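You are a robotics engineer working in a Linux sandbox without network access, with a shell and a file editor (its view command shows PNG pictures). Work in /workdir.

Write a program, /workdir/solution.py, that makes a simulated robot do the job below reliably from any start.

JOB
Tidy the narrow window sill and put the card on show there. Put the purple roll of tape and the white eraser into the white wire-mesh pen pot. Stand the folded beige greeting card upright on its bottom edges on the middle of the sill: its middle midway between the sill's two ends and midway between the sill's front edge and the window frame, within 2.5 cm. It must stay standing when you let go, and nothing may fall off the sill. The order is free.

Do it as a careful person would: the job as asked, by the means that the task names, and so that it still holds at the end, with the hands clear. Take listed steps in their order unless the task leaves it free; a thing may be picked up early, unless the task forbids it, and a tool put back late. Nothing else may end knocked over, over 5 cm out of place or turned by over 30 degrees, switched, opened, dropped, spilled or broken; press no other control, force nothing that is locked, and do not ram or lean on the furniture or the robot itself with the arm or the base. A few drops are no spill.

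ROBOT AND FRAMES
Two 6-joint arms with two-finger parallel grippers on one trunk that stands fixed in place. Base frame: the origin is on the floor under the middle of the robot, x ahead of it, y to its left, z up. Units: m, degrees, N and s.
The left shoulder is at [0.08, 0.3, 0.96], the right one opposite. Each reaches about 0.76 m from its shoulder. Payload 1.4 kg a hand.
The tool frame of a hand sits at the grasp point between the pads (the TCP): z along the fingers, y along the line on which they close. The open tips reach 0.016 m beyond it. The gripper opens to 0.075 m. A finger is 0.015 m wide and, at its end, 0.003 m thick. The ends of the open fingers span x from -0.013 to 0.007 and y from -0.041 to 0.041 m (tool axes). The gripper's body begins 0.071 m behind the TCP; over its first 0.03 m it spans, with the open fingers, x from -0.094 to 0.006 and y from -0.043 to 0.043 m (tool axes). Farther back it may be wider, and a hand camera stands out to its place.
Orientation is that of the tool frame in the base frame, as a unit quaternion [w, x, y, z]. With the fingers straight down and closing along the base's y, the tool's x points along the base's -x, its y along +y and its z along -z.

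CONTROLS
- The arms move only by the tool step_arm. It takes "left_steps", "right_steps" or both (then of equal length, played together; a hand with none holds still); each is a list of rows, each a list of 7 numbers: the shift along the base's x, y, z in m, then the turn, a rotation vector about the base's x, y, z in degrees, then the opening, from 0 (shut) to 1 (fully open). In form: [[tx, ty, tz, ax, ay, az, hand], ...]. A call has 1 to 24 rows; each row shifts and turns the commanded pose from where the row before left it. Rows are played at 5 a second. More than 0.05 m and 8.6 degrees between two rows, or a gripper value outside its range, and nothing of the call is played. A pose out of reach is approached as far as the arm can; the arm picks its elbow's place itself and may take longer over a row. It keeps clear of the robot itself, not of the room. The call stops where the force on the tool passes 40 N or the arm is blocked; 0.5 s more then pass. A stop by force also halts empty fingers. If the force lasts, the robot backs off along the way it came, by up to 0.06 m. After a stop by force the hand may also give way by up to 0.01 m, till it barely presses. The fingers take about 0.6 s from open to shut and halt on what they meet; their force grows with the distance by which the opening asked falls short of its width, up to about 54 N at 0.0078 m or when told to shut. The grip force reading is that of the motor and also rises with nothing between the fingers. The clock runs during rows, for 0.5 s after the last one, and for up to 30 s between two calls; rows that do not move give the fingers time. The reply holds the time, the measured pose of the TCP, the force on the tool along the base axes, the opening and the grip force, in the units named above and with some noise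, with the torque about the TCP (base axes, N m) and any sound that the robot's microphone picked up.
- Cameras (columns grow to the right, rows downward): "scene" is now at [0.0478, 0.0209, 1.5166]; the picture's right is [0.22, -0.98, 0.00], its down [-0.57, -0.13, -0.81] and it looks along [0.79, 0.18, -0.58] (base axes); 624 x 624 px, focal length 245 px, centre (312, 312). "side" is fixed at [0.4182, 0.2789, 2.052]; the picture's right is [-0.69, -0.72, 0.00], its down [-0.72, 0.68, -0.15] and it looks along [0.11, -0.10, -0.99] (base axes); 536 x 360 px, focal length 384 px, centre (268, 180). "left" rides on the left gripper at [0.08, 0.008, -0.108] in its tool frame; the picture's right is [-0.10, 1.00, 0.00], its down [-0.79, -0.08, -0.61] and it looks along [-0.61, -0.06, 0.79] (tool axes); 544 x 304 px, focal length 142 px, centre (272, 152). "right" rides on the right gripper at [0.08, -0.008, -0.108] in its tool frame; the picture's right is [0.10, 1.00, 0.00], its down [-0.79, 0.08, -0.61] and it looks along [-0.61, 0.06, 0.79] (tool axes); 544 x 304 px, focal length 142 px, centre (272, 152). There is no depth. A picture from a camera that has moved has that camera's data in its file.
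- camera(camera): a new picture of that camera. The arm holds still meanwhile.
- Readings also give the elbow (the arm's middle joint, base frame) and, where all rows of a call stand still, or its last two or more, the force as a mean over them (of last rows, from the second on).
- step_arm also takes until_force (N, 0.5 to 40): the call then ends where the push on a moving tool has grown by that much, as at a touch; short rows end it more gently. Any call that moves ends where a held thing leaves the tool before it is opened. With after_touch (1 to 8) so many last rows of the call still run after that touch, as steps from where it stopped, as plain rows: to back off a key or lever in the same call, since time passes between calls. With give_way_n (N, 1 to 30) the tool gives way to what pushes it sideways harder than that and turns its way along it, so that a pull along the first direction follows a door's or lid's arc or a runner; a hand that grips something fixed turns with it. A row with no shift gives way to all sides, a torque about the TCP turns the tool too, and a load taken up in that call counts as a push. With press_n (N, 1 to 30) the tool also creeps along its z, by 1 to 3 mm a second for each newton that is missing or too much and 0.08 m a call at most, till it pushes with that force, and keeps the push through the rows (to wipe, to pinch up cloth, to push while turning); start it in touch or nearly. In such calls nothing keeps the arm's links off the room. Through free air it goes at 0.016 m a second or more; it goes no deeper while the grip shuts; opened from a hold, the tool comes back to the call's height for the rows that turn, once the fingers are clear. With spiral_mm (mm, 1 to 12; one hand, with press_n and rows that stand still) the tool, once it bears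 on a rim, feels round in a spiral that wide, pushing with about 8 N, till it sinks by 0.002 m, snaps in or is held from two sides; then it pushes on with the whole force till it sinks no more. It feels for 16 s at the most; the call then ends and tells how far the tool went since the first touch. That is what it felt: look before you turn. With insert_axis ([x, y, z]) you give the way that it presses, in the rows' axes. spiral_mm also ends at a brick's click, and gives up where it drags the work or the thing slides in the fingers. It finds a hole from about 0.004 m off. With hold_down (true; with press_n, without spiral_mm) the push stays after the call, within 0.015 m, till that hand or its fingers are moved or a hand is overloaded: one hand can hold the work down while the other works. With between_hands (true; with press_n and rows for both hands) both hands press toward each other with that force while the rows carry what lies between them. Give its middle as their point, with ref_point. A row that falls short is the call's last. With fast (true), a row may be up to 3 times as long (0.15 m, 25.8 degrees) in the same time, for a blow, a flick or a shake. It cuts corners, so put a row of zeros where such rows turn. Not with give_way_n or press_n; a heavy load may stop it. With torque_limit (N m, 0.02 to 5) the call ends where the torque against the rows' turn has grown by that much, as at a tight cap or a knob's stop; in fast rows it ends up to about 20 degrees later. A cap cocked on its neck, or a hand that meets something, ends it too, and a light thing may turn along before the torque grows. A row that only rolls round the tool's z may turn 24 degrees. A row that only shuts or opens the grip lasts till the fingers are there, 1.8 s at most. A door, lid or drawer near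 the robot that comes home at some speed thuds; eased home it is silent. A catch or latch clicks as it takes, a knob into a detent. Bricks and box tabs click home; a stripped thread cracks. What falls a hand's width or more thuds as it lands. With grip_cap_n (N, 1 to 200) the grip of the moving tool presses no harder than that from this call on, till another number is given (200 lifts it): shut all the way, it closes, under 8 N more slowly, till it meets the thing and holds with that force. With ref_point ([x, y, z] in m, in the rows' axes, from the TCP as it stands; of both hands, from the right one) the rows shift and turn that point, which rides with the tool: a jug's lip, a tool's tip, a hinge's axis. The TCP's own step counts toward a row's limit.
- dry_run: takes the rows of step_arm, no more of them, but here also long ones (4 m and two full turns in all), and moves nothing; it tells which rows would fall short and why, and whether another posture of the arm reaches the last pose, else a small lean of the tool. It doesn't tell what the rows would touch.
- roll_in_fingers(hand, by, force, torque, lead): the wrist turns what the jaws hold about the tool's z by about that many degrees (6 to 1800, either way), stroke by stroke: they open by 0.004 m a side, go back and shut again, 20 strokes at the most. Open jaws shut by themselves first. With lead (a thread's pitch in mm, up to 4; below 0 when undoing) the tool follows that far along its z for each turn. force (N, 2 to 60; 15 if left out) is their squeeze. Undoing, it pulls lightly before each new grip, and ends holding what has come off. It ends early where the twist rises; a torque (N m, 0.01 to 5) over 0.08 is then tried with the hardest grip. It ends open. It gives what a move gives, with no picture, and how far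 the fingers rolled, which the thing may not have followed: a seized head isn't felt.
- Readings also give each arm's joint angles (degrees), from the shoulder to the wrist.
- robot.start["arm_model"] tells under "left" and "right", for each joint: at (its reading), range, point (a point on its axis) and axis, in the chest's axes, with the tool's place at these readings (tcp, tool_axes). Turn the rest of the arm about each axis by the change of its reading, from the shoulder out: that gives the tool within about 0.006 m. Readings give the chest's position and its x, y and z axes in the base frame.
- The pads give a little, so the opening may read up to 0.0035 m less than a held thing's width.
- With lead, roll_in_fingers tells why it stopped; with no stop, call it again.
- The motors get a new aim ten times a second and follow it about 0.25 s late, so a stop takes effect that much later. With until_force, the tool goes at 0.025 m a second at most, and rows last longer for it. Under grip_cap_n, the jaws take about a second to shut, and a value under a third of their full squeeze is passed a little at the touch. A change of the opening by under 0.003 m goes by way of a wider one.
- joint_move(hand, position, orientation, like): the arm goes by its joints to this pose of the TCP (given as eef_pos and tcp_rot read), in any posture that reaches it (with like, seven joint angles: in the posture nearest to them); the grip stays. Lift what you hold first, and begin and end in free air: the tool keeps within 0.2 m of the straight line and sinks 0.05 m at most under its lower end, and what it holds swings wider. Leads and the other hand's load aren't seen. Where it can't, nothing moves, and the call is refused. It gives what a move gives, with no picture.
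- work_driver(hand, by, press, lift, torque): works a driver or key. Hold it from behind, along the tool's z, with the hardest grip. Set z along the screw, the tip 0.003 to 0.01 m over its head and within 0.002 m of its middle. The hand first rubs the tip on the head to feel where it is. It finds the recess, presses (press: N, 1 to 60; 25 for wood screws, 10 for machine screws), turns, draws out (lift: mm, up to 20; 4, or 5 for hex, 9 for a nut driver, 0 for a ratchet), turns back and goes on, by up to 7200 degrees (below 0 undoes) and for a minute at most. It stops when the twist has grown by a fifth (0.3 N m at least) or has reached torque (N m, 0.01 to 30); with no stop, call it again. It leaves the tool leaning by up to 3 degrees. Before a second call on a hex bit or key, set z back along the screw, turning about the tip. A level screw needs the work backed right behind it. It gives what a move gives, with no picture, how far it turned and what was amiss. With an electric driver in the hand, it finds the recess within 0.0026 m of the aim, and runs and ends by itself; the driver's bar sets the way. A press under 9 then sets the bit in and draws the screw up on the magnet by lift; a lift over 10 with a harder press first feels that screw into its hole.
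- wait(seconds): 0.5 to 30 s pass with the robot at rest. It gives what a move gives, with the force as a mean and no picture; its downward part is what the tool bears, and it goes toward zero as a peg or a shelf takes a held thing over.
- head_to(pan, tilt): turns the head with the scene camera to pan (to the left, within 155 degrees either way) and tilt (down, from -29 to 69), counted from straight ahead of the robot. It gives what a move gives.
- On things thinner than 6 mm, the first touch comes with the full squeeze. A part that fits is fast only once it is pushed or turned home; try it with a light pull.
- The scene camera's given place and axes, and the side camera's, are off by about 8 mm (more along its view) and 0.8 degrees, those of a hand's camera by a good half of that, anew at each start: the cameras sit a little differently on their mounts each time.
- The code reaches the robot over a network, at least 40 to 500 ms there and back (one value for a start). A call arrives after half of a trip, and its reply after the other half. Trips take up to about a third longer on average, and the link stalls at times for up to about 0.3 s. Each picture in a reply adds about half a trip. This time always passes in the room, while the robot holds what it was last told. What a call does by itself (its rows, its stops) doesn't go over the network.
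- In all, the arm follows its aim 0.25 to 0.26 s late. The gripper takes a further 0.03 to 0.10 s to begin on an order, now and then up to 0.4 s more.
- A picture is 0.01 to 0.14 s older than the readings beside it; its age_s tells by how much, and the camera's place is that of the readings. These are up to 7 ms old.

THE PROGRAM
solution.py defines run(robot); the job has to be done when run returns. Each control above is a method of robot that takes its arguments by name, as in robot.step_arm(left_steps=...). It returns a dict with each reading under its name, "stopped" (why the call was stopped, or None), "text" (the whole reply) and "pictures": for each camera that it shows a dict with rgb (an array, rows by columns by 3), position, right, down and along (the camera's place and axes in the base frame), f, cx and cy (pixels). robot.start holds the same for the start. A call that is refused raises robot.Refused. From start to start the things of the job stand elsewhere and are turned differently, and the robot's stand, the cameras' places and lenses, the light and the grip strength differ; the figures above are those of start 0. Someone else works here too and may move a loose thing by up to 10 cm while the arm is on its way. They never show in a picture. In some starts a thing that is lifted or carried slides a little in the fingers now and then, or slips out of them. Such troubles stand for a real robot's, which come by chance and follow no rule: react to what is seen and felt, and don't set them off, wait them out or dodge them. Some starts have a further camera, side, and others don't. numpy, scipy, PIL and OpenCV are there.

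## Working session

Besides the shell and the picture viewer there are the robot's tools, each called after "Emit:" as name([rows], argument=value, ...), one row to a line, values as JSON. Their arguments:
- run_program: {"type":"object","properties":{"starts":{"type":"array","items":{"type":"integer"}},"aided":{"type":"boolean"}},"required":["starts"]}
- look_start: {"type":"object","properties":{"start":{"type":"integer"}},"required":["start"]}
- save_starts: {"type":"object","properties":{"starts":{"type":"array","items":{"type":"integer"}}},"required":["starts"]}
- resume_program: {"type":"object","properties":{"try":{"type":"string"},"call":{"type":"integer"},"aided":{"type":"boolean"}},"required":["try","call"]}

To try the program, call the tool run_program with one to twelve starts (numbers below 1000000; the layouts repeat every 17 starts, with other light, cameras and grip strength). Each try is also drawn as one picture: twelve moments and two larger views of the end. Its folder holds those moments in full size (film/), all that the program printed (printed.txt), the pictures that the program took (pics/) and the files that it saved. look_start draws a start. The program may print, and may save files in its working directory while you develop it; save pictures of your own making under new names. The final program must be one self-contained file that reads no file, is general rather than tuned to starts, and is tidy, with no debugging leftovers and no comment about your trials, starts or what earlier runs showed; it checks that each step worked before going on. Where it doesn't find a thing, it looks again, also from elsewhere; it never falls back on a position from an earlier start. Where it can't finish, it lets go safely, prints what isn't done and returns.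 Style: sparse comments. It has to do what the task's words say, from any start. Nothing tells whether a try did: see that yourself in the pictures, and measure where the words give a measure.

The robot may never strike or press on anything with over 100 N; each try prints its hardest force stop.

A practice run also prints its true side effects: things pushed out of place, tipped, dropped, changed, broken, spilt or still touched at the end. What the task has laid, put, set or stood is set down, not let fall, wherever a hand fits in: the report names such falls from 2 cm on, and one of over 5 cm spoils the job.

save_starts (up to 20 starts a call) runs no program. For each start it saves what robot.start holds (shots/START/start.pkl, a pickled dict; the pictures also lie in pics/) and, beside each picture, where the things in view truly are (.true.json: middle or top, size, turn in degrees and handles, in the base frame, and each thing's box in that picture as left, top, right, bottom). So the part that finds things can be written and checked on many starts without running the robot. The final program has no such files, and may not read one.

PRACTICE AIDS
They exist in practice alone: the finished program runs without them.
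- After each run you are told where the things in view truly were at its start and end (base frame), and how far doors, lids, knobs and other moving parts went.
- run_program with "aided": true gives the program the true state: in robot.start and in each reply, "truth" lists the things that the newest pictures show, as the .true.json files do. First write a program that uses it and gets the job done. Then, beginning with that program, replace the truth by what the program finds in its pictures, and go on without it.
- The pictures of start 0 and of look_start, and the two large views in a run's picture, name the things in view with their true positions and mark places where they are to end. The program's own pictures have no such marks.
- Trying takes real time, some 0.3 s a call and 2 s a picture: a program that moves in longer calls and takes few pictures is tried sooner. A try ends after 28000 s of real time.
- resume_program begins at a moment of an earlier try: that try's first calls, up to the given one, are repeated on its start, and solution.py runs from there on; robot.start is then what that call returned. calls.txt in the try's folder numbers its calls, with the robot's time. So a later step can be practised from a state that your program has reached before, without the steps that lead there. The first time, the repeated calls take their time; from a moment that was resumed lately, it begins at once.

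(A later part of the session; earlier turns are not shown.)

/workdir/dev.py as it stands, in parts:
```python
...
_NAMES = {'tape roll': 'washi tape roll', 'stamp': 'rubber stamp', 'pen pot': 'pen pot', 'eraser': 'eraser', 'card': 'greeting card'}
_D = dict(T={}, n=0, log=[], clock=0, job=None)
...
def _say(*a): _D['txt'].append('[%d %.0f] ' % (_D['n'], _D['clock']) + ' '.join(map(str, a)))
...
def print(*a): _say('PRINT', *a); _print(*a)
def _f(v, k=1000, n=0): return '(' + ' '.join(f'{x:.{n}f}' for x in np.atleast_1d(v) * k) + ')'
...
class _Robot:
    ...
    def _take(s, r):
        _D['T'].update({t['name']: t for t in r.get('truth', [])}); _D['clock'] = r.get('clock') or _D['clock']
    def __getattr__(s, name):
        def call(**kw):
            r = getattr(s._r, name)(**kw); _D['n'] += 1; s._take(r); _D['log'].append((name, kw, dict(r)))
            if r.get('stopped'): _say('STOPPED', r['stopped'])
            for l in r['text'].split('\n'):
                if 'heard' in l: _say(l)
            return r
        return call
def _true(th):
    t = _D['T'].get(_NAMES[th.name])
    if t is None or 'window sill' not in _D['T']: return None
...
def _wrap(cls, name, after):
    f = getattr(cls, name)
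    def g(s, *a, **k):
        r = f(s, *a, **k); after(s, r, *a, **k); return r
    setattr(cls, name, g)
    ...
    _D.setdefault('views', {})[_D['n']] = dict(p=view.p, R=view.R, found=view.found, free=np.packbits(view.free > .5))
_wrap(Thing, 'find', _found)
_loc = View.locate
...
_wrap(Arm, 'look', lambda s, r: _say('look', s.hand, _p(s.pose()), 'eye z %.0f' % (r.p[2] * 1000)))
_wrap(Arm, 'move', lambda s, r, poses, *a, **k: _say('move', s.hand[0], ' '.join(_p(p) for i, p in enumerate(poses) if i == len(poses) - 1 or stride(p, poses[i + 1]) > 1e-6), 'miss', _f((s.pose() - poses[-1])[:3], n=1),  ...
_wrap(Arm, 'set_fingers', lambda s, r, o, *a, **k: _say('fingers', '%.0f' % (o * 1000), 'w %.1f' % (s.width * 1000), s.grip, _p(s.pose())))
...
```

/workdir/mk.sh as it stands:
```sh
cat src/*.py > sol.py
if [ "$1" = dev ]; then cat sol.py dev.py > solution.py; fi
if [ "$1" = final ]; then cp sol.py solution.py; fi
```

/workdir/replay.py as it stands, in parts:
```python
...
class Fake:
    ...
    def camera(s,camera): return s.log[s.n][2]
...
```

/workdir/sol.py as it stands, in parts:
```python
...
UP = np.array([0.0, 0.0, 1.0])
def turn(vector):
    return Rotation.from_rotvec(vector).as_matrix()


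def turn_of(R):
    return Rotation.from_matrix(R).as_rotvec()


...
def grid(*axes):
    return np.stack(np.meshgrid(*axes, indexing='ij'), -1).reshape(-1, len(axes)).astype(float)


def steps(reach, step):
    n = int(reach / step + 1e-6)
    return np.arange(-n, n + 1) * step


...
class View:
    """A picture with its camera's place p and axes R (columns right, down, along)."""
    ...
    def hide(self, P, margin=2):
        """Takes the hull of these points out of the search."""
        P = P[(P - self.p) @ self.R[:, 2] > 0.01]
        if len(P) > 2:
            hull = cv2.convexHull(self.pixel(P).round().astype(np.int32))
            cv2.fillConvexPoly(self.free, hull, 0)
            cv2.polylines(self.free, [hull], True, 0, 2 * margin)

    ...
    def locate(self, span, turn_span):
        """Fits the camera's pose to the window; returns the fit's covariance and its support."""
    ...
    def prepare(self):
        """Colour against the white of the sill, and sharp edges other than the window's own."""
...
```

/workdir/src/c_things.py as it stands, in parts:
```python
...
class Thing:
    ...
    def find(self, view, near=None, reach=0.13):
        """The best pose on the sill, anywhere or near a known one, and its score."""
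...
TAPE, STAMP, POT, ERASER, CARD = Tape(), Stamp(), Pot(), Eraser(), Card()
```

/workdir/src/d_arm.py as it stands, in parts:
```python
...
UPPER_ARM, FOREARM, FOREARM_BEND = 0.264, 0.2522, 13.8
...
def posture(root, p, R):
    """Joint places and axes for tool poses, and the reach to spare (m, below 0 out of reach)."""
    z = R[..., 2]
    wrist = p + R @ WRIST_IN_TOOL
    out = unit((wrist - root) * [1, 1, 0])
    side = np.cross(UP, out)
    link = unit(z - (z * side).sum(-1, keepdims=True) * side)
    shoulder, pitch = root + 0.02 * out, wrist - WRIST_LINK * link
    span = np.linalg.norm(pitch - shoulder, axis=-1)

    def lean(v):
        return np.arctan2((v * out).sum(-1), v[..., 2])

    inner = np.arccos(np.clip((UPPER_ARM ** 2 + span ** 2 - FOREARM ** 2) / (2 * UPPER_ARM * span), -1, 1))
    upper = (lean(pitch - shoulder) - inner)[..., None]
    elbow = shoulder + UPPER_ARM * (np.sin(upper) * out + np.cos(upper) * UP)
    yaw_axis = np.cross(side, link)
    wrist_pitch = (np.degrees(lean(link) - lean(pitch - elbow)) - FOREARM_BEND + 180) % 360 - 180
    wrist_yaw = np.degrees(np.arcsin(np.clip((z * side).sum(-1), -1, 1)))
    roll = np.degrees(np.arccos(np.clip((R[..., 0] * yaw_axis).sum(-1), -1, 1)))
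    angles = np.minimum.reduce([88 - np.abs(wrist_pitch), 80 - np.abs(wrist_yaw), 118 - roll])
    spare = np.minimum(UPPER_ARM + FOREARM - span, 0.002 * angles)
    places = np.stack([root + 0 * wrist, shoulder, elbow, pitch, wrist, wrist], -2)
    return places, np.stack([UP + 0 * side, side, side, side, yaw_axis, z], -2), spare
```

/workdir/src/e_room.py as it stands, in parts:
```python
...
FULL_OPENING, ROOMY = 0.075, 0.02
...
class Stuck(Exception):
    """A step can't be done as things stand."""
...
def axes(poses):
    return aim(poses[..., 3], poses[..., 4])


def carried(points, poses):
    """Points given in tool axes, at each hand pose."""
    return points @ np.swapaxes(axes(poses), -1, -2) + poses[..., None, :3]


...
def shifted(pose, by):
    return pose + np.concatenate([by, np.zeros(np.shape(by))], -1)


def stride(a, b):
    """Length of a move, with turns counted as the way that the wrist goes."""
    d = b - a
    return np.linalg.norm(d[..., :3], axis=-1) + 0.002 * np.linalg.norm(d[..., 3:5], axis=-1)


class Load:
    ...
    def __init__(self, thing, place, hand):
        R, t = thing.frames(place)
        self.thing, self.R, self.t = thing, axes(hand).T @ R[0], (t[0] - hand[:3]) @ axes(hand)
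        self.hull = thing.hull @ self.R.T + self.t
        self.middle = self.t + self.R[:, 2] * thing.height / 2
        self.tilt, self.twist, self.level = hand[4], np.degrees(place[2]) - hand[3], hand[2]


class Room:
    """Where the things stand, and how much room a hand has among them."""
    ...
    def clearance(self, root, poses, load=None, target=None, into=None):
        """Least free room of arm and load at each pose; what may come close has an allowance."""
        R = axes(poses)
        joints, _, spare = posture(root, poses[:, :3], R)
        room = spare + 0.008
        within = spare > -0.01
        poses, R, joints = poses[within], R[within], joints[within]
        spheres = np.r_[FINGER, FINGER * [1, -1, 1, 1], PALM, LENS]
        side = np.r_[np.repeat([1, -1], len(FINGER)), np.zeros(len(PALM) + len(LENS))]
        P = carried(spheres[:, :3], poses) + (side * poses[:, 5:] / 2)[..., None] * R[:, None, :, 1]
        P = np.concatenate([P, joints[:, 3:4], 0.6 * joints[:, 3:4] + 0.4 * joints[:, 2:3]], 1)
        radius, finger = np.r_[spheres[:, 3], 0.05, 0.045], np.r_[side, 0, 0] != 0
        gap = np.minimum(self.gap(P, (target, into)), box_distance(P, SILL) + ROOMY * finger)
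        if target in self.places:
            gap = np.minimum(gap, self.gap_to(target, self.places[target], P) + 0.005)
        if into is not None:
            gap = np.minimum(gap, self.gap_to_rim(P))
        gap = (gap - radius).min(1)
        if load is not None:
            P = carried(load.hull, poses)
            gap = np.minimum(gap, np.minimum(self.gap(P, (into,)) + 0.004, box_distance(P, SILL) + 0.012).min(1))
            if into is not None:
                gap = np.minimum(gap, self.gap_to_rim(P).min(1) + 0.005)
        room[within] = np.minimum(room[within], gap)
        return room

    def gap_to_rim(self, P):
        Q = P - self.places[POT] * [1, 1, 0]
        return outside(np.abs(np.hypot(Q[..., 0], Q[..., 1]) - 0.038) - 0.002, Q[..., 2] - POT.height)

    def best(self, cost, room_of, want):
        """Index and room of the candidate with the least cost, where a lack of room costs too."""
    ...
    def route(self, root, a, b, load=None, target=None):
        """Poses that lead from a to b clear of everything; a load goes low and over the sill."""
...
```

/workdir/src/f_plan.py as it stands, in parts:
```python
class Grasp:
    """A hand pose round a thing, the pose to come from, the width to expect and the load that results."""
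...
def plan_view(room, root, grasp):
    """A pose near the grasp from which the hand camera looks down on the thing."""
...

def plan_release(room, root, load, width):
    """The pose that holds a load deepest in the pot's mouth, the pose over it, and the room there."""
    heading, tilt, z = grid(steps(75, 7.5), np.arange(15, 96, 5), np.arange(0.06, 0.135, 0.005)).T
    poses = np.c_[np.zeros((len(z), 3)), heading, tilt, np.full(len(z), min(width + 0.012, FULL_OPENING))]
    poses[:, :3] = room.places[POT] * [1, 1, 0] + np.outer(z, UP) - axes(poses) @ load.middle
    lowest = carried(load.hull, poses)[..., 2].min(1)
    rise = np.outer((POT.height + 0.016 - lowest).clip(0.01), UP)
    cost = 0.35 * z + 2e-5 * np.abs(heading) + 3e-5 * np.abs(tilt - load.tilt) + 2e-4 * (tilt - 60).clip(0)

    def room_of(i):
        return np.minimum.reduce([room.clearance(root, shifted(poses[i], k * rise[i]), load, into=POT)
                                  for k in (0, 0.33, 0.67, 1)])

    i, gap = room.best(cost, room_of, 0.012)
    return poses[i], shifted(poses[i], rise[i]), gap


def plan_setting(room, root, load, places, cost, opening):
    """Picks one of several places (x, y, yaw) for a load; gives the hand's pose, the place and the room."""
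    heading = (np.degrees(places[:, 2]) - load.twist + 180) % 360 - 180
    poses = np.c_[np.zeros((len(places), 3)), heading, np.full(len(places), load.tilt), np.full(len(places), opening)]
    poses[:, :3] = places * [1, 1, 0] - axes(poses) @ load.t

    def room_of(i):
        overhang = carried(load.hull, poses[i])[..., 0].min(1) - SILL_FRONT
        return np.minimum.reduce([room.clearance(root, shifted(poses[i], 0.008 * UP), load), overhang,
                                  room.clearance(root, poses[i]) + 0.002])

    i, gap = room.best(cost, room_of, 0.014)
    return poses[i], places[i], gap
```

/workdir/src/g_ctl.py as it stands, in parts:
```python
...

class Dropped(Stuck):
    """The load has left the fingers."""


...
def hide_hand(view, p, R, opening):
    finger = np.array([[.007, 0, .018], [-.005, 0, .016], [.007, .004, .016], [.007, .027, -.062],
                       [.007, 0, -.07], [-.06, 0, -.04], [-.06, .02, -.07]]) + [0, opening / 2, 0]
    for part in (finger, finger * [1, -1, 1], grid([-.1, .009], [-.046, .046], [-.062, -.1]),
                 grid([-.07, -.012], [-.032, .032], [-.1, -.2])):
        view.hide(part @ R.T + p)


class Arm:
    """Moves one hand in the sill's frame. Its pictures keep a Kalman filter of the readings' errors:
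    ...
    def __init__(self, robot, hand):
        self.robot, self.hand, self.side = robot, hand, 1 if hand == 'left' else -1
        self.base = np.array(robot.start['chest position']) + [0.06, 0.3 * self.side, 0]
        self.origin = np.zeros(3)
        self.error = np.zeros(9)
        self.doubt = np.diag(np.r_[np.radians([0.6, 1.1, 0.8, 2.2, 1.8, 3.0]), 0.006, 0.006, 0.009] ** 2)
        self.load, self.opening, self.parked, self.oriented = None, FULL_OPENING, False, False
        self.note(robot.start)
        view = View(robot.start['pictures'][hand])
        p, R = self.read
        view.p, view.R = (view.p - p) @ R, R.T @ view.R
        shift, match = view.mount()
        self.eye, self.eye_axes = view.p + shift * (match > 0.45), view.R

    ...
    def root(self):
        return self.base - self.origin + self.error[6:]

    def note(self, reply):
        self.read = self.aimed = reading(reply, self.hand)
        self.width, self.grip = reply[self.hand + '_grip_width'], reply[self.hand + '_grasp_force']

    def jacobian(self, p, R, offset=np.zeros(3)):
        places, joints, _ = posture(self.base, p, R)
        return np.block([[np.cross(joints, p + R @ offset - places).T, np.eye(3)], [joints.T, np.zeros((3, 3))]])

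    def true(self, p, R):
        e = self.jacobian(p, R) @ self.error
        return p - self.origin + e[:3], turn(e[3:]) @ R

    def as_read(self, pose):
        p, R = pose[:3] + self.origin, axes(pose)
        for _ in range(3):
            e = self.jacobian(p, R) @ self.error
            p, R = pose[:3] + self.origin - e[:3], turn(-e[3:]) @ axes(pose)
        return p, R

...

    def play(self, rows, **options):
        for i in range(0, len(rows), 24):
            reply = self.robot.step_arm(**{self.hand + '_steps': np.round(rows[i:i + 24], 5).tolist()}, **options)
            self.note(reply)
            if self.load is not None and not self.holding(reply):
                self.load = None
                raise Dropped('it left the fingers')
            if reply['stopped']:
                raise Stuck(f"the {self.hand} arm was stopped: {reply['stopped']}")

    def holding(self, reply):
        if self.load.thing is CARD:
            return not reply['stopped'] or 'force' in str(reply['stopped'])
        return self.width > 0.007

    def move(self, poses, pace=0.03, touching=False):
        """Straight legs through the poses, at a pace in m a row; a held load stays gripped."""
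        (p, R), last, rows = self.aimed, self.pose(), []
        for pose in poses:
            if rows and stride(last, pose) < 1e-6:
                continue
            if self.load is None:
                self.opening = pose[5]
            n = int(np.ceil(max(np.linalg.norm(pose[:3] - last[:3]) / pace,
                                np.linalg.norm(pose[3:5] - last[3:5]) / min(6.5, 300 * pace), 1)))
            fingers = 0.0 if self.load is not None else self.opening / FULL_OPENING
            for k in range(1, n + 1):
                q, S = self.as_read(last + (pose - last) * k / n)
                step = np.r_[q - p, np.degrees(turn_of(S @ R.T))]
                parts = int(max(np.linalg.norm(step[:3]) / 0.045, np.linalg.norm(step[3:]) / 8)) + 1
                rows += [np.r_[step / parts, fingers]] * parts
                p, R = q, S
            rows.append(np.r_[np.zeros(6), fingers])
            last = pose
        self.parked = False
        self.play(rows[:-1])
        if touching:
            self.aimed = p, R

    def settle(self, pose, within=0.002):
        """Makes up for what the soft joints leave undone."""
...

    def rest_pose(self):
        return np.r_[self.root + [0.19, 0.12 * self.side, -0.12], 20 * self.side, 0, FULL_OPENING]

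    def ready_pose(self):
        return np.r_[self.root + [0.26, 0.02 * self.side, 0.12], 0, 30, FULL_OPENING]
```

View /workdir/v/a.png

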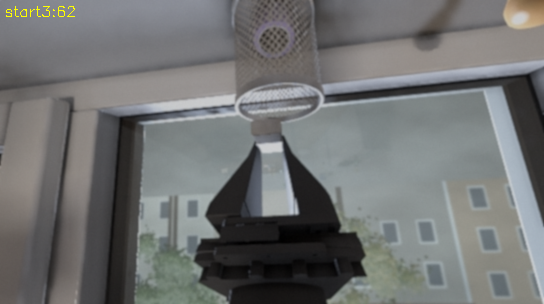

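```bash
cd /workdir && grep "locate (150\|locate (25" runs/006_start8/trace.txt | cut -c1-140; cp -r src src_v1 && python - <<'E'
def sub(f,a,b):
    s=open(f).read();assert a in s,(f,a);open(f,'w').write(s.replace(a,b))
sub('src/d_arm.py',"[88 - np.abs(wrist_pitch), 80 - np.abs(wrist_yaw), 118 - roll]","[84 - np.abs(wrist_pitch), 78 - np.abs(wrist_yaw), 116 - roll]")
sub('src/d_arm.py',"UPPER_ARM + FOREARM - span, 0.002","UPPER_ARM + FOREARM - 0.002 - span, 0.002")
sub('src/e_room.py',"self.gap_to_rim(P).min(1) + 0.005)","self.gap_to_rim(P).min(1))")
s=open('src/f_plan.py').read()
a=s.index('def plan_release');b=s.index('def plan_setting')
s=s[:a]+'''def plan_release(room, root, load, width):
    """The pose that holds a load lowest in the pot's mouth, the pose over it, and the room there."""
    heading, tilt, z = grid(steps(75, 7.5), np.arange(15, 96, 5), np.arange(0.07, 0.135, 0.004)).T
    poses = np.c_[np.zeros((len(z), 3)), heading, tilt, np.full(len(z), min(width + 0.012, FULL_OPENING))]
    poses[:, :3] = room.places[POT] * [1, 1, 0] + np.outer(z, UP) - axes(poses) @ load.middle
    lowest = carried(load.hull, poses)[..., 2].min(1)
    rise = np.outer(np.maximum(POT.height + 0.02 - lowest, 0.138 - poses[:, 2]).clip(0.005), UP)
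    cost = 0.3 * z + 2e-5 * np.abs(heading) + 3e-5 * np.abs(tilt - load.tilt) + 2e-4 * (tilt - 55).clip(0)

    def room_of(i):
        return np.minimum.reduce([room.clearance(root, shifted(poses[i], k * rise[i]), load, into=POT)
                                  for k in (0, 0.33, 0.67, 1)])

    i, gap = room.best(cost, room_of, 0.013)
    return poses[i], shifted(poses[i], rise[i]), gap


def plan_beside(room, root, load, start, over):
    """A low pose beside the pot, so that a load rises only at the end of its way; None if there is none."""
    way = over[1] - start[1]
    short, height, x = grid(np.arange(0.12, abs(way) - 0.03, 0.015), [0.015, 0.03], [0.01, 0.025]).T
    if len(short):
        hull = carried(load.hull, over)
        poses = shifted(over, np.c_[x - hull[:, 0].mean(), -np.sign(way) * short, height - hull[:, 2].min()])
        i, gap = room.best(0.05 * short + 0.3 * height - 0.05 * x, lambda i: room.clearance(root, poses[i], load), ROOMY)
        if gap > 0.012:
            return poses[i]
    return None


'''+s[b:]
open('src/f_plan.py','w').write(s)

s=open('src/g_ctl.py').read()
s=s.replace('''class Dropped(Stuck):''','''JOINT_PLAY = np.radians([0.18, 0.62, 0.3, 0.22, 0.26, 0.15])


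class Dropped(Stuck):''')
s=s.replace('''        self.error = np.zeros(9)
''','''        self.error, self.lag = np.zeros(9), np.zeros(6)
''')
s=s.replace("        self.doubt = np.diag(np.r_[np.radians([0.6, 1.1, 0.8, 2.2, 1.8, 3.0]), 0.006, 0.006, 0.009] ** 2)\n","        self.doubt = FIRST_DOUBT\n")
s=s.replace('''JOINT_PLAY =''','''FIRST_DOUBT = np.diag(np.r_[np.radians([0.6, 1.1, 0.8, 2.2, 1.8, 3.0]), 0.006, 0.006, 0.009] ** 2)
NEW_DOUBT = np.diag(np.r_[np.radians([0.12, 0.1, 0.1, 0.15, 0.2, 0.2]), 0.001, 0.001, 0.001] ** 2)
JOINT_PLAY =''')
a=s.index('    def play(');b=s.index('    def rest_pose')
s=s[:a]+'''    def play(self, rows, **options):
        for i in range(0, len(rows), 24):
            try:
                reply = self.robot.step_arm(**{self.hand + '_steps': np.round(rows[i:i + 24], 5).tolist()}, **options)
            except self.robot.Refused as refusal:
                raise Stuck(f'the {self.hand} arm refused a move: {refusal}') from None
            self.note(reply)
            if self.load is not None and self.width < self.load.least_width:
                thing, self.load = self.load.thing, None
                raise Dropped(f'the {thing.name} has left the fingers')
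            if reply['stopped']:
                raise Stuck(f"the {self.hand} arm was stopped: {reply['stopped']}")

    def past_friction(self, step, p, R):
        """Lengthens a step by the play of the joints that it turns back."""
        J = self.jacobian(p, R)[:, :6]
        JW = J.T * [1, 1, 1, .04, .04, .04]
        turns = np.linalg.solve(JW @ J + 1e-5 * np.eye(6), JW @ step)
        before, self.lag = self.lag, np.clip(self.lag + 3 * turns, -JOINT_PLAY, JOINT_PLAY)
        return step + J @ (self.lag - before)

    def move(self, poses, pace=0.03, touching=False):
        """Straight legs through the poses, at a pace in m a row; a held load stays gripped."""
        (p, R), last, rows = self.aimed, self.pose(), []
        for pose in poses:
            if rows and stride(last, pose) < 1e-6:
                continue
            if self.load is None:
                self.opening = pose[5]
            n = int(np.ceil(max(np.linalg.norm(pose[:3] - last[:3]) / pace,
                                np.linalg.norm(pose[3:5] - last[3:5]) / min(6.5, 300 * pace), 1)))
            fingers = 0.0 if self.load is not None else self.opening / FULL_OPENING
            for k in range(1, n + 1):
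                q, S = self.as_read(last + (pose - last) * k / n)
                step = self.past_friction(np.r_[q - p, turn_of(S @ R.T)], q, S)
                step[3:] = np.degrees(step[3:])
                parts = int(max(np.linalg.norm(step[:3]) / 0.045, np.linalg.norm(step[3:]) / 8)) + 1
                rows += [np.r_[step / parts, fingers]] * parts
                p, R = q, S
            rows.append(np.r_[np.zeros(6), fingers])
            last = pose
        self.parked = False
        self.play(rows[:-1])
        if touching:
            self.aimed = p, R

    def miss(self, pose):
        return (self.pose() - pose)[:3]

    def settle(self, pose, within=0.002):
        """Makes up for what the soft joints leave undone, but does not press on against something."""
        for _ in range(4):
            miss, read = self.miss(pose), self.read[0]
            off = np.linalg.norm(miss)
            if off < within and np.abs(self.pose() - pose)[3:5].max() < 600 * within:
                return
            if off < within + 0.025:
                self.move([pose])
            if off > 0.009 and self.miss(pose) @ miss > 0.75 * off ** 2:
                self.aimed = read - miss * (2 if off < within + 0.025 else 1), self.read[1]
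                raise Stuck(f'the {self.hand} hand does not get to its place')

    def set_fingers(self, opening, rows=2, **options):
        aimed, self.opening = self.aimed, opening
        self.play([np.r_[np.zeros(6), opening / FULL_OPENING]] * rows, **options)
        self.aimed = aimed

    def set_camera(self, view):
        p, R = self.true(*self.read)
        view.p, view.R = p + R @ self.eye, R @ self.eye_axes

    def sight(self, view, J, doubt):
        """Locates a picture within this doubt: how far the camera is off, the noise in that, its support."""
        self.set_camera(view)
        p, R, spread = view.p, view.R, 3 * np.sqrt(np.diag(J @ doubt @ J.T))
        noise, support = view.locate(np.clip(spread[:3], 0.005, 0.03), np.clip(np.degrees(spread[3:].max()), 1.5, 10))
        return np.r_[view.p - p, turn_of(view.R @ R.T)], noise + np.diag([0.0007] * 3 + [0.0017] * 3) ** 2, support

    def look(self):
        """A picture from the hand, located against the window."""
        view = View(self.robot.camera(camera=self.hand)['pictures'][self.hand])
        self.set_camera(view)
        p, R = self.true(*self.read)
        hide_hand(view, p, R, self.width)
        if self.load is not None:
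            view.hide(self.load.hull @ R.T + p)
        J, self.doubt = self.jacobian(*self.read, self.eye), self.doubt + NEW_DOUBT

        def surprise():
            return miss @ np.linalg.solve(J @ self.doubt @ J.T + noise, miss)

        miss, noise, support = self.sight(view, J, self.doubt)
        if surprise() > 30 or support < 1:
            wide = self.sight(view, J, self.doubt + FIRST_DOUBT)
            if wide[2] > max(3, 0.95 * support):
                (miss, noise, support), self.doubt = wide, self.doubt + FIRST_DOUBT
        if support > 0.8:
            S = J @ self.doubt @ J.T + noise * max(1, surprise() / 20)
            gain = self.doubt @ J.T @ np.linalg.inv(S)
            self.error, self.doubt = self.error + gain @ miss, self.doubt - gain @ J @ self.doubt
            self.oriented = True
        self.set_camera(view)
        view.prepare()
        return view

'''+s[b:]
open('src/g_ctl.py','w').write(s)
sub('src/e_room.py',"""        self.tilt, self.twist, self.level =""","""        self.least_width = 0.00015 if thing is CARD else 0.007
        self.tilt, self.twist, self.level =""")
E
cat > src/h_job.py <<'E'
# ---------------------------------------------------------------- the job

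GOAL, TOLERANCE = np.array([0.002, 0.0]), 0.012
THINGS = STAMP, CARD, POT, TAPE, ERASER
GRIP_FORCE, LIFT, MOST_TRIES = 25, 0.012, 7


class Job:
    def __init__(self, robot):
        self.robot, self.room, self.origin = robot, Room(), None
        self.arms = [Arm(robot, 'left'), Arm(robot, 'right')]
        self.places, self.last_seen = self.room.places, {}
        self.stowed, self.tries = set(), {TAPE: 0, ERASER: 0, CARD: 0}
        self.held = None

    # ---- looking

    def head_view(self, pan):
        self.robot.head_to(pan=pan, tilt=40)
        view = View(self.robot.camera(camera='scene')['pictures']['scene'])
        given = view.p
        if self.origin is None:
            view.p = given - [0.55, 0.05, 0.95]
            view.locate([0.15, 0.25, 0.08], 3)
        else:
            view.p = given - self.origin
        if view.locate([0.025] * 3, 3)[1] < 3:
            return None
        if self.origin is None:
            self.origin = given - view.p
            for arm in self.arms:
                arm.origin = self.origin
        view.prepare()
        return view

    def read_view(self, view, things, anywhere=False):
        """Updates the places of these things from a picture; returns those that it shows."""
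        seen = set()
        for thing in THINGS:
            if thing in things and thing not in self.stowed:
                near = None if anywhere else self.places.get(thing)
                place, score = thing.find(view, near)
                if score > thing.enough * (1.5 if near is None and thing is ERASER and view.p[2] > 0.4 else 1):
                    self.places[thing] = self.last_seen[thing] = place
                    seen.add(thing)
            if thing in self.places:
                view.hide(thing.place(thing.hull, self.places[thing]))
        return seen

    def survey(self):
        """Clears the arms from the head's view and finds the things anew."""
        for arm in self.arms:
            self.park(arm)
        seen = set()
        for pan in (0, 18, -18):
            view = self.head_view(pan)
            if view is not None:
                seen |= self.read_view(view, set(THINGS) - seen, anywhere=True)
                if {CARD, POT} <= seen:
                    return
        if self.origin is None:
            raise Stuck('the window sill is not in sight')
        for thing in {CARD, POT} - seen:
            self.places.pop(thing, None)

    def overview(self, arm, y):
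        poses = grid([-0.13, -0.16], [y], [0.15, 0.19], [0], [30, 40], [FULL_OPENING])
        i, _ = self.room.best(1e-4 * np.arange(len(poses)), lambda i: self.room.clearance(arm.root, poses[i]), ROOMY)
        self.go(arm, poses[i], 0.01)
        return self.read_view(arm.look(), {POT, TAPE, ERASER} | {CARD} - set(self.places))

    def search(self, thing):
        """Looks along the sill with the hand cameras till it sees the thing."""
        start = self.last_seen.get(thing, [0, 0.15])[1]
        for y in sorted(start + steps(1.2, 0.13), key=lambda y: abs(y - start - 0.01)):
            if abs(y) < 0.57 and thing in self.overview(self.arms[int(y < -0.08)], y):
                return
        self.tries[thing] = self.tries.get(thing, 0) + 2
        raise Stuck(f'the {thing.name} is not in sight')

    def look_near(self, arm, thing):
        """Refreshes what stands round the hand; gives how far the thing has moved, or None if unseen."""
        before, y = self.places[thing], arm.pose()[1]
        near = {t for t in (POT, TAPE, ERASER) if t not in self.places or abs(self.places[t][1] - y) < 0.2}
        if thing in self.read_view(arm.look(), near - {arm.load and arm.load.thing} | {thing}):
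            return np.linalg.norm((self.places[thing] - before)[:2])
        return None

    # ---- moving

    def go(self, arm, pose, within=0.004):
        for other in self.arms:
            if other is not arm:
                self.park(other)
        if arm.parked:
            arm.move([arm.ready_pose()], 0.04)
        arm.move(self.room.route(arm.root, arm.pose(), pose, arm.load), 0.03 if arm.load is None else 0.018)
        arm.settle(pose, within)

    def park(self, arm):
        if not arm.parked:
            if arm.pose()[2] > arm.root[2] - 0.04:
                self.go(arm, arm.ready_pose(), 0.03)
            arm.move([arm.rest_pose()], 0.04)
            arm.parked = True

    def grasp(self, arm, thing):
        grasp = Grasp(self.room, arm.root, thing)
        if grasp.room < 0.002:
            raise Stuck(f'no room to take the {thing.name}')
        return grasp

    def approach(self, arm, thing):
        """Brings the hand before the thing, till two looks agree on its place."""
        still = 0.02 if thing is CARD else 0.008
        for _ in range(5):
            self.go(arm, plan_view(self.room, arm.root, self.grasp(arm, thing))[0])
            moved = self.look_near(arm, thing)
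            if moved is None:
                del self.places[thing]
                raise Stuck(f'the {thing.name} is not where it was')
            if moved < still + 0.004:
                before = self.grasp(arm, thing).before
                self.go(arm, before, 0.003)
                if carried(arm.eye[None], before)[0, 2] < 0.045 or (self.look_near(arm, thing) or 0) < still:
                    return
        raise Stuck(f'the {thing.name} does not keep still')

    def pick(self, thing):
        """Takes a thing with the arm that has room for it, and lifts it a little."""
        arm = max(self.arms, key=lambda arm: min(Grasp(self.room, arm.root, thing).room, 0.007))
        if not arm.oriented:
            self.overview(arm, arm.root[1] - 0.08 * arm.side)
        self.approach(arm, thing)
        grasp = self.grasp(arm, thing)
        if stride(arm.pose(), grasp.before) > 0.008:
            self.go(arm, grasp.before, 0.003)
        try:
            self.close_on(arm, grasp)
        except Stuck:
            arm.set_fingers(grasp.pose[5])
            arm.move([grasp.before], 0.012)
            raise
        del self.places[thing]
        arm.load, arm.opening, self.held = grasp.load, arm.width, grasp
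        arm.move([shifted(grasp.pose, LIFT * UP)], 0.005)
        return arm

    def close_on(self, arm, grasp):
        over = shifted(grasp.pose, UP * (0 if grasp.thing is CARD else 0.008))
        arm.move([over], 0.01)
        arm.settle(over, 0.003)
        if grasp.thing is not CARD:
            arm.move([grasp.pose], 0.004, touching=True)
        arm.set_fingers(0, 5, grip_cap_n=GRIP_FORCE)
        if grasp.thing is CARD:
            arm.set_fingers(0, 3)
        if abs(arm.width - grasp.width) > 0.006 or arm.width < grasp.load.least_width:
            raise Stuck(f'the fingers missed the {grasp.thing.name}')

    def set_down(self, arm, places, cost):
        """Stands the load on the best of these places and draws the hand back."""
        load, grasp = arm.load, self.held
        pose, place, gap = plan_setting(self.room, arm.root, load, places, cost, grasp.pose[5])
        if gap < 0.002:
            raise Stuck(f'no room to set the {load.thing.name} down')
        self.go(arm, shifted(pose, LIFT * UP), 0.003)
        arm.look()
        arm.settle(shifted(pose, LIFT * UP))
        arm.move([shifted(pose, -0.002 * UP)], 0.004, touching=True)
        self.let_go(arm, pose, place)

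    def let_go(self, arm, pose, place):
        grasp, arm.load = self.held, None
        self.places[grasp.thing] = self.last_seen[grasp.thing] = place
        arm.set_fingers(0.5 * (grasp.width + grasp.pose[5]))
        arm.set_fingers(grasp.pose[5])
        back = turn(np.radians(pose[3] - grasp.pose[3]) * UP) @ (grasp.before - grasp.pose)[:3]
        arm.move([shifted(pose, back + 0.003 * UP)], 0.012)

    def put_aside(self, arm, y):
        """Sets the load down on a free spot near y."""
        yaw = self.held.place[2]
        places = grid([0.002, 0.02], y + steps(0.7, 0.02), yaw + np.radians(steps(60, 30)))
        self.set_down(arm, places, 0.05 * np.abs(places[:, 1] - y) + 0.004 * np.abs(places[:, 2] - yaw))

    # ---- steps

    def over_pot(self, arm):
        """Brings the load over the pot's mouth; gives the poses to let go at and to rise to."""
        moved = np.inf
        for k in range(6):
            inside, over, gap = plan_release(self.room, arm.root, arm.load, self.held.width)
            if gap < 0.004:
                return None
            if moved is not None and moved < 0.006:
                arm.settle(over, 0.003)
                return inside, over
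            beside = plan_beside(self.room, arm.root, arm.load, arm.pose(), over) if k == 0 else None
            if beside is not None:
                self.go(arm, beside, 0.02)
            self.go(arm, over if moved is not None else shifted(over, np.array([-0.02, 0.03 * (-1) ** k, 0.01])))
            moved = self.look_near(arm, POT)
        raise Stuck('the pot is not where it was')

    def put_in_pot(self, thing):
        arm = self.pick(thing)
        poses = self.over_pot(arm)
        if poses is None:
            self.put_aside(arm, self.places[POT][1])
            raise Stuck(f'the pot is out of reach of the {arm.hand} hand')
        inside, over = poses
        try:
            arm.move([inside], 0.005, touching=True)
            if np.linalg.norm(arm.miss(inside)[:2]) > 0.009:
                raise Stuck(f'the {thing.name} does not go into the pot')
            arm.load = None
            arm.set_fingers(inside[5], 4)
        finally:
            arm.move([shifted(over, 0.005 * UP)], 0.012)
        self.check_stowed(arm, thing)

    def check_stowed(self, arm, thing):
        view = arm.look()
        self.read_view(view, {POT})
        place, score = thing.find(view, self.places[POT], 0.2)
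        if score > 1.3 * thing.enough:
            self.places[thing] = self.last_seen[thing] = place
            raise Stuck(f'the {thing.name} lies beside the pot')
        self.stowed.add(thing)

    def stand_card(self):
        arm = self.pick(CARD)
        places = grid([GOAL[0]], steps(0.5, 0.02), np.radians(steps(40, 5)))
        self.set_down(arm, places, 0.1 * np.abs(places[:, 1]) + 0.02 * np.abs(places[:, 2]))
        self.survey()

    def recover(self, trouble):
        """Empties the hands; what has left them has to be found anew."""
        for arm in self.arms:
            if arm.load is not None:
                self.put_aside(arm, arm.pose()[1])
            elif isinstance(trouble, Dropped) and not arm.parked:
                pose = arm.pose()
                self.last_seen[self.held.thing] = pose[:3]
                pose[5] = self.held.pose[5]
                arm.move([shifted(pose, (self.held.before - self.held.pose)[:3])], 0.012)

    def undone(self):
        left = [thing for thing in (TAPE, ERASER) if thing not in self.stowed]
        if CARD not in self.places or np.linalg.norm(self.places[CARD][:2] - GOAL) > TOLERANCE:
            left.append(CARD)
        return left

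    def next_thing(self):
        """The small things first, the one with room round it before the other; each gets its turn."""
        def rank(thing):
            room = max(Grasp(self.room, arm.root, thing).room for arm in self.arms) if thing in self.places else 0.009
            return self.tries[thing] // 3 + (thing is CARD) * 0.6 + (0.01 - room).clip(0, 0.01) * 80

        return min((thing for thing in self.undone() if self.tries[thing] < MOST_TRIES), key=rank, default=None)

    def work(self):
        self.survey()
        while thing := self.next_thing():
            self.tries[thing] += 1
            try:
                for needed in (thing,) if thing is CARD else (POT, thing):
                    if needed not in self.places:
                        self.search(needed)
                if thing is CARD:
                    self.stand_card()
                else:
                    self.put_in_pot(thing)
            except Stuck as trouble:
                print(trouble)
                self.recover(trouble)
        for arm in self.arms:
            self.park(arm)


def run(robot):
    job = Job(robot)
    try:
        job.work()
    except Stuck as trouble:
        print(trouble)
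    print('not done:', [thing.name for thing in job.undone()])
E
python - <<'E'
s=open('/workdir/src/h_job.py').read()
s=s.replace("(0.01 - room).clip(0, 0.01) * 80","np.clip(0.01 - room, 0, 0.01) * 80")
open('/workdir/src/h_job.py','w').write(s)
s=open('/workdir/dev.py').read()
s=s.replace("""        _D['T'].update({t['name']: t for t in r.get('truth', [])}); _D['clock'] = r.get('clock') or _D['clock']
""","""        _D['clock'] = r.get('clock') or _D['clock']
        job = _D['job']; top = np.array(_D['T'].get('window sill', {}).get('top', [0, 0, 0]))
        held = [_NAMES[a.load.thing.name] for a in job.arms if a.load] if job else []
        for t in r.get('truth', []):
            o = _D.setdefault('O', {}).setdefault(t['name'], t)
            if t['name'] in _NAMES.values() and t['name'] not in held:
                d = np.linalg.norm(np.subtract(t['centre'], o['centre']))
                if d > 0.003:
                    _say('TRUE', t['name'], _f(o['centre'] - top), '->', _f(t['centre'] - top), 'yaw', t.get('yaw'), {k: v for k, v in t.items() if k not in ('name', 'centre', 'yaw', 'size', 'box', 'boxes')}); _D['O'][t['name']] = t
        _D['T'].update({t['name']: t for t in r.get('truth', [])}); _D['now'] = {t['name'] for t in r.get('truth', [])}
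""")
s=s.replace("""r = getattr(s._r, name)(**kw); _D['n'] += 1; s._take(r);""","""r = getattr(s._r, name)(**kw); _D['n'] += 1; s._take(r);""")
s=s.replace("""'w %.1f' % (s.width * 1000) if s.load else ''))""","""_held(s)))""")
s=s.replace("""_wrap(Thing, 'find', _found)""","""def _held(s):
    if not s.load: return ''
    n = _NAMES[s.load.thing.name]; out = 'w %.1f' % (s.width * 1000)
    if n in _D.get('now', ()):
        p, R = s.true(*s.read); out += ' inhand' + _f(np.array(_D['T'][n]['centre']) - _D['T']['window sill']['top'] - p - R @ s.load.middle)
    return out
_wrap(Thing, 'find', _found)
_wrap(Job, '__init__', lambda s, r, *a: _D.update(job=s))""")
open('/workdir/dev.py','w').write(s)
E
sh mk.sh dev; python -c "import solution"; python tplan.py 2>&1 | cut -c1-170 | grep -v "^==" | awk '{print}' | head -70
```

```text
[4 5]   locate (150 250 80) 3.0 shift (-68 -70 22) (-0.3 -0.2 -0.2) sd (1.3 3.5 2.9) q 4.8
[103 141]   locate (25 25 25) 3.0 shift (17 12 -12) (-0.1 -0.1 0.0) sd (0.7 1.2 2.2) q 8.3
  tape L [0.04 0.05 0.  ] room 15.1 [ 0.017  0.    47.5    0.062] view 26 [ 0.09  0.   45.  ] rel 13.0 [ 0.125  0.    50.   ] 0.0 0.2
  eras L [0.05 0.28 0.03] room 18.4 [ 0.016  2.    40.     0.052] view 25 [ 0.07  2.   40.  ] rel 13.5 [ 0.131  0.    50.   ] 0.0 0.2
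  card L [ 0.03 -0.15  0.  ] room 18.8 [  0.105 -57.821  70.      0.044] view 36 [  0.1  -43.37  55.  ] rel 20.0 [  0.105 -57.821  70.   ] 0.0 0.0
  tape L [ 0.04 -0.01  0.  ] room 15.0 [ 0.016  0.    57.5    0.062] view 33 [ 0.12  0.   55.  ] rel 12.5 [ 0.124  0.    55.   ] 0.0 0.3
  eras L [0.02 0.14 1.08] room 13.7 [ 0.015 50.    45.     0.052] view 27 [ 0.07 37.5  40.  ] rel 14.3 [ 0.127  0.    45.   ] 0.0 0.3
  card L [-0.03 -0.2   0.  ] room 21.0 [  0.105 -57.821  65.      0.032] view 46 [  0.1  -57.82  55.  ] rel 20.0 [  0.105 -57.821  65.   ] 0.0 0.0
  tape L [0.02 0.   0.  ] room 15.1 [ 0.017  0.    47.5    0.062] view 23 [ 0.07  0.   40.  ] rel 13.0 [ 0.125  0.    50.   ] 0.0 0.3
  eras L [ 0.03  0.08 -0.31] room 14.0 [  0.016 -18.     35.      0.04 ] view 38 [  0.07 -18.    35.  ] rel 11.9 [ 0.128  0.    40.   ] 0.0 0.3
  card L [ 0.01 -0.29  0.  ] room 21.5 [  0.105 -57.821  80.      0.044] view 29 [  0.1  -57.82  55.  ] rel 20.0 [  0.105 -57.821  80.   ] 0.0 0.0
  tape L [ 0.01 -0.05  0.  ] room 13.6 [ 0.018  0.    42.5    0.062] view 24 [ 0.07  0.   40.  ] rel 13.0 [ 0.125  0.    45.   ] 0.0 0.3
  eras L [ 0.04  0.17 -0.72] room 12.6 [  0.016 -29.     40.      0.052] view 22 [  0.07 -21.75  40.  ] rel 11.9 [ 0.127  0.    45.   ] 0.0 0.2
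  card L [ 0.02 -0.22  0.  ] room 14.1 [  0.105 -57.821  65.      0.032] view 34 [  0.1  -57.82  55.  ] rel 20.0 [  0.105 -57.821  65.   ] 0.0 0.0
  tape L [-0.   -0.02  0.  ] room 15.0 [ 0.018  0.    37.5    0.062] view 30 [ 0.07  0.   40.  ] rel 13.0 [ 0.126  0.    40.   ] 0.0 0.3
  eras L [0.01 0.07 0.12] room 17.6 [ 0.016  7.    30.     0.052] view 33 [ 0.07  7.   30.  ] rel 14.3 [ 0.128  0.    30.   ] 0.0 0.3
  card L [ 0.02 -0.26  0.  ] room 22.7 [  0.105 -57.821  75.      0.044] view 24 [  0.12 -57.82  60.  ] rel 20.0 [  0.105 -57.821  75.   ] 0.0 0.0
  tape L [-0.01  0.07  0.  ] room 15.0 [ 0.018  0.    37.5    0.062] view 37 [ 0.07  0.   35.  ] rel 13.1 [ 0.125  7.5   45.   ] 0.0 0.2
  eras L [ 0.06  0.21 -0.98] room 11.6 [  0.015 -50.     45.      0.04 ] view 29 [  0.07 -37.5   40.  ] rel 14.3 [ 0.127  0.    45.   ] 0.0 0.3
  card L [-0.02 -0.08  0.  ] room 21.0 [  0.105 -57.821  65.      0.032] view 46 [  0.1  -57.82  55.  ] rel 20.0 [  0.105 -57.821  65.   ] 0.0 0.0
  tape L [0.06 0.16 0.  ] room 13.7 [ 0.018  0.    42.5    0.062] view 35 [ 0.07  0.   40.  ] rel 12.9 [ 0.125  0.    45.   ] 0.1 0.3
  eras L [-0.02  0.25  0.07] room 14.0 [ 0.016  4.    30.     0.04 ] view 38 [ 0.07  4.   30.  ] rel 11.6 [ 0.131  0.    45.   ] 0.0 0.3
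  card L [ 0.02 -0.16  0.  ] room 19.8 [  0.105 -57.821  65.      0.032] view 39 [  0.1  -57.82  55.  ] rel 20.0 [  0.105 -57.821  65.   ] 0.0 0.0
  tape L [-0.01  0.15  0.  ] room 15.0 [ 0.018  0.    37.5    0.062] view 37 [ 0.07  0.   35.  ] rel 13.0 [ 0.126  0.    40.   ] 0.0 0.3
  eras L [ 0.04  0.21 -1.54] room 11.5 [ 0.016  2.    35.     0.075] view 40 [ 0.07  2.   35.  ] rel 12.9 [ 0.128  0.    35.   ] 0.0 0.3
  card L [-0.01 -0.26  0.  ] room 21.0 [  0.105 -57.821  65.      0.032] view 46 [  0.1  -57.82  55.  ] rel 20.0 [  0.105 -57.821  65.   ] 0.0 0.0
  tape L [-0.03  0.08  0.  ] room 15.0 [ 0.018  0.    37.5    0.062] view 37 [ 0.07  0.   35.  ] rel 13.5 [ 0.124  0.    60.   ] 0.0 0.2
  eras L [ 0.01  0.16 -1.15] room 14.7 [  0.015 -60.     45.      0.052] view 30 [  0.07 -45.    40.  ] rel 11.6 [ 0.13  0.   60.  ] 0.0 0.2
  card L [-0.01 -0.23  0.  ] room 16.5 [  0.105 -57.821  65.      0.032] view 35 [  0.1  -57.82  55.  ] rel 20.0 [  0.105 -57.821  65.   ] 0.0 0.0
  tape L [0.06 0.18 0.  ] room 15.0 [ 0.018  0.    42.5    0.062] view 36 [ 0.07  0.   40.  ] rel 13.0 [ 0.125  0.    45.   ] 0.0 0.3
  eras L [ 0.03  0.26 -1.05] room 10.9 [ 0.015 34.    50.     0.075] view 34 [ 0.06 34.   40.  ] rel 12.9 [ 0.127  0.    50.   ] 0.0 0.4
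  card L [-0.02 -0.18  0.  ] room 21.0 [  0.105 -57.821  65.      0.032] view 46 [  0.1  -57.82  55.  ] rel 20.0 [  0.105 -57.821  65.   ] 0.0 0.0
  tape L [-0.    0.12  0.  ] room 15.0 [ 0.018  0.    37.5    0.062] view 37 [ 0.07  0.   35.  ] rel 13.0 [ 0.126  0.    40.   ] 0.0 0.3
  eras L [-0.02  0.33  1.06] room 17.3 [ 0.016 61.    35.     0.052] view 40 [ 0.07 61.   35.  ] rel 14.1 [ 0.128 22.5   35.   ] 0.0 0.3
  card L [-0.03 -0.21  0.  ] room 21.0 [  0.105 -57.821  65.      0.032] view 46 [  0.1  -57.82  55.  ] rel 20.0 [  0.105 -57.821  65.   ] 0.0 0.0
  tape L [0.06 0.01 0.  ] room 10.2 [ 0.014 -5.    67.5    0.062] view 28 [ 0.11 -5.   55.  ] rel 12.4 [ 0.123  0.    55.   ] 0.2 0.5
  eras L [-0.02  0.14  0.26] room 18.9 [ 0.016 15.    35.     0.052] view 35 [ 0.07 15.   35.  ] rel 11.6 [ 0.131  0.    50.   ] 0.0 0.3
  card L [-0.03 -0.12  0.  ] room 21.0 [  0.105 -57.821  65.      0.032] view 46 [  0.1  -57.82  55.  ] rel 20.0 [  0.105 -57.821  65.   ] 0.0 0.0
  tape L [-0.03  0.11  0.  ] room 15.0 [ 0.018  0.    37.5    0.062] view 37 [ 0.07  0.   35.  ] rel 13.0 [ 0.126  0.    40.   ] 0.0 0.3
  eras L [-0.01  0.24  1.08] room 17.7 [ 0.016 56.    40.     0.052] view 38 [ 0.07 42.   40.  ] rel 14.3 [ 0.128  0.    40.   ] 0.0 0.3
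  card L [ 0.02 -0.14  0.  ] room 21.0 [  0.105 -57.821  65.      0.032] view 45 [  0.1  -57.82  55.  ] rel 20.0 [  0.105 -57.821  65.   ] 0.0 0.0
  tape L [0.02 0.09 0.  ] room 13.2 [  0.018 -15.     37.5     0.062] view 37 [  0.07 -15.    35.  ] rel 13.0 [ 0.126  0.    40.   ] 0.0 0.3
  eras L [0.02 0.16 0.24] room 18.9 [ 0.016 14.    30.     0.052] view 27 [ 0.07 14.   30.  ] rel 13.5 [ 0.132  0.    40.   ] 0.0 0.3
  card L [ 0.01 -0.27  0.  ] room 22.7 [  0.105 -57.821  75.      0.044] view 22 [  0.12 -57.82  60.  ] rel 20.0 [  0.105 -57.821  75.   ] 0.0 0.0
  tape L [ 0.03 -0.12  0.  ] room 15.0 [  0.015 -15.     62.5     0.062] view 32 [  0.11 -15.    60.  ] rel 12.0 [ 0.123  0.    55.   ] 0.0 0.3
  eras L [ 0.01  0.04 -1.13] room 14.0 [  0.015 -65.     45.      0.04 ] view 21 [  0.09 -65.    45.  ] rel 14.3 [ 0.127  0.    45.   ] 0.0 0.3
   card L none -91.2 0.0
  card R [-0.03 -0.47  0.  ] room 21.0 [  0.105 -57.821  65.      0.032] view 46 [  0.1  -57.82  55.  ] rel 12.9 [  0.105 -22.821  65.   ] 0.0 0.0
  tape L [0.06 0.15 0.  ] room 14.0 [ 0.018  0.    40.     0.062] view 36 [ 0.07  0.   40.  ] rel 13.0 [ 0.126  0.    40.   ] 0.0 0.3
  eras L [-0.05  0.22  1.5 ] room 11.5 [ 0.016 -4.    30.     0.075] view 41 [ 0.07 -4.   30.  ] rel 12.7 [ 0.128  0.    35.   ] 0.0 0.3
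  card L [ 0.02 -0.14  0.  ] room 21.0 [  0.105 -57.821  65.      0.032] view 46 [  0.1  -57.82  55.  ] rel 20.0 [  0.105 -57.821  65.   ] 0.0 0.0
  tape L [-0.03 -0.02  0.  ] room 15.0 [ 0.018  0.    37.5    0.062] view 36 [ 0.07  0.   40.  ] rel 13.1 [ 0.125  0.    45.   ] 0.0 0.3
  eras L [ 0.    0.18 -1.38] room 11.5 [ 0.016 11.    30.     0.075] view 18 [ 0.07 11.   30.  ] rel 11.9 [ 0.127  0.    45.   ] 0.0 0.3
  card L [ 0.   -0.18  0.  ] room 21.0 [  0.105 -57.821  65.      0.032] view 45 [  0.1  -57.82  55.  ] rel 20.0 [  0.105 -57.821  65.   ] 0.0 0.0
```

```bash
cd /workdir && sed -i 's/ - 0.038) - 0.002, Q\[..., 2\] - POT.height)/ - 0.038) - 0.002, Q[..., 2] - POT.height + 0.005)/' src/e_room.py && grep -n "POT.height + 0.005" src/e_room.py && sh mk.sh dev && python -c "import solution"
```

```text
113:        return outside(np.abs(np.hypot(Q[..., 0], Q[..., 1]) - 0.038) - 0.002, Q[..., 2] - POT.height + 0.005)
```

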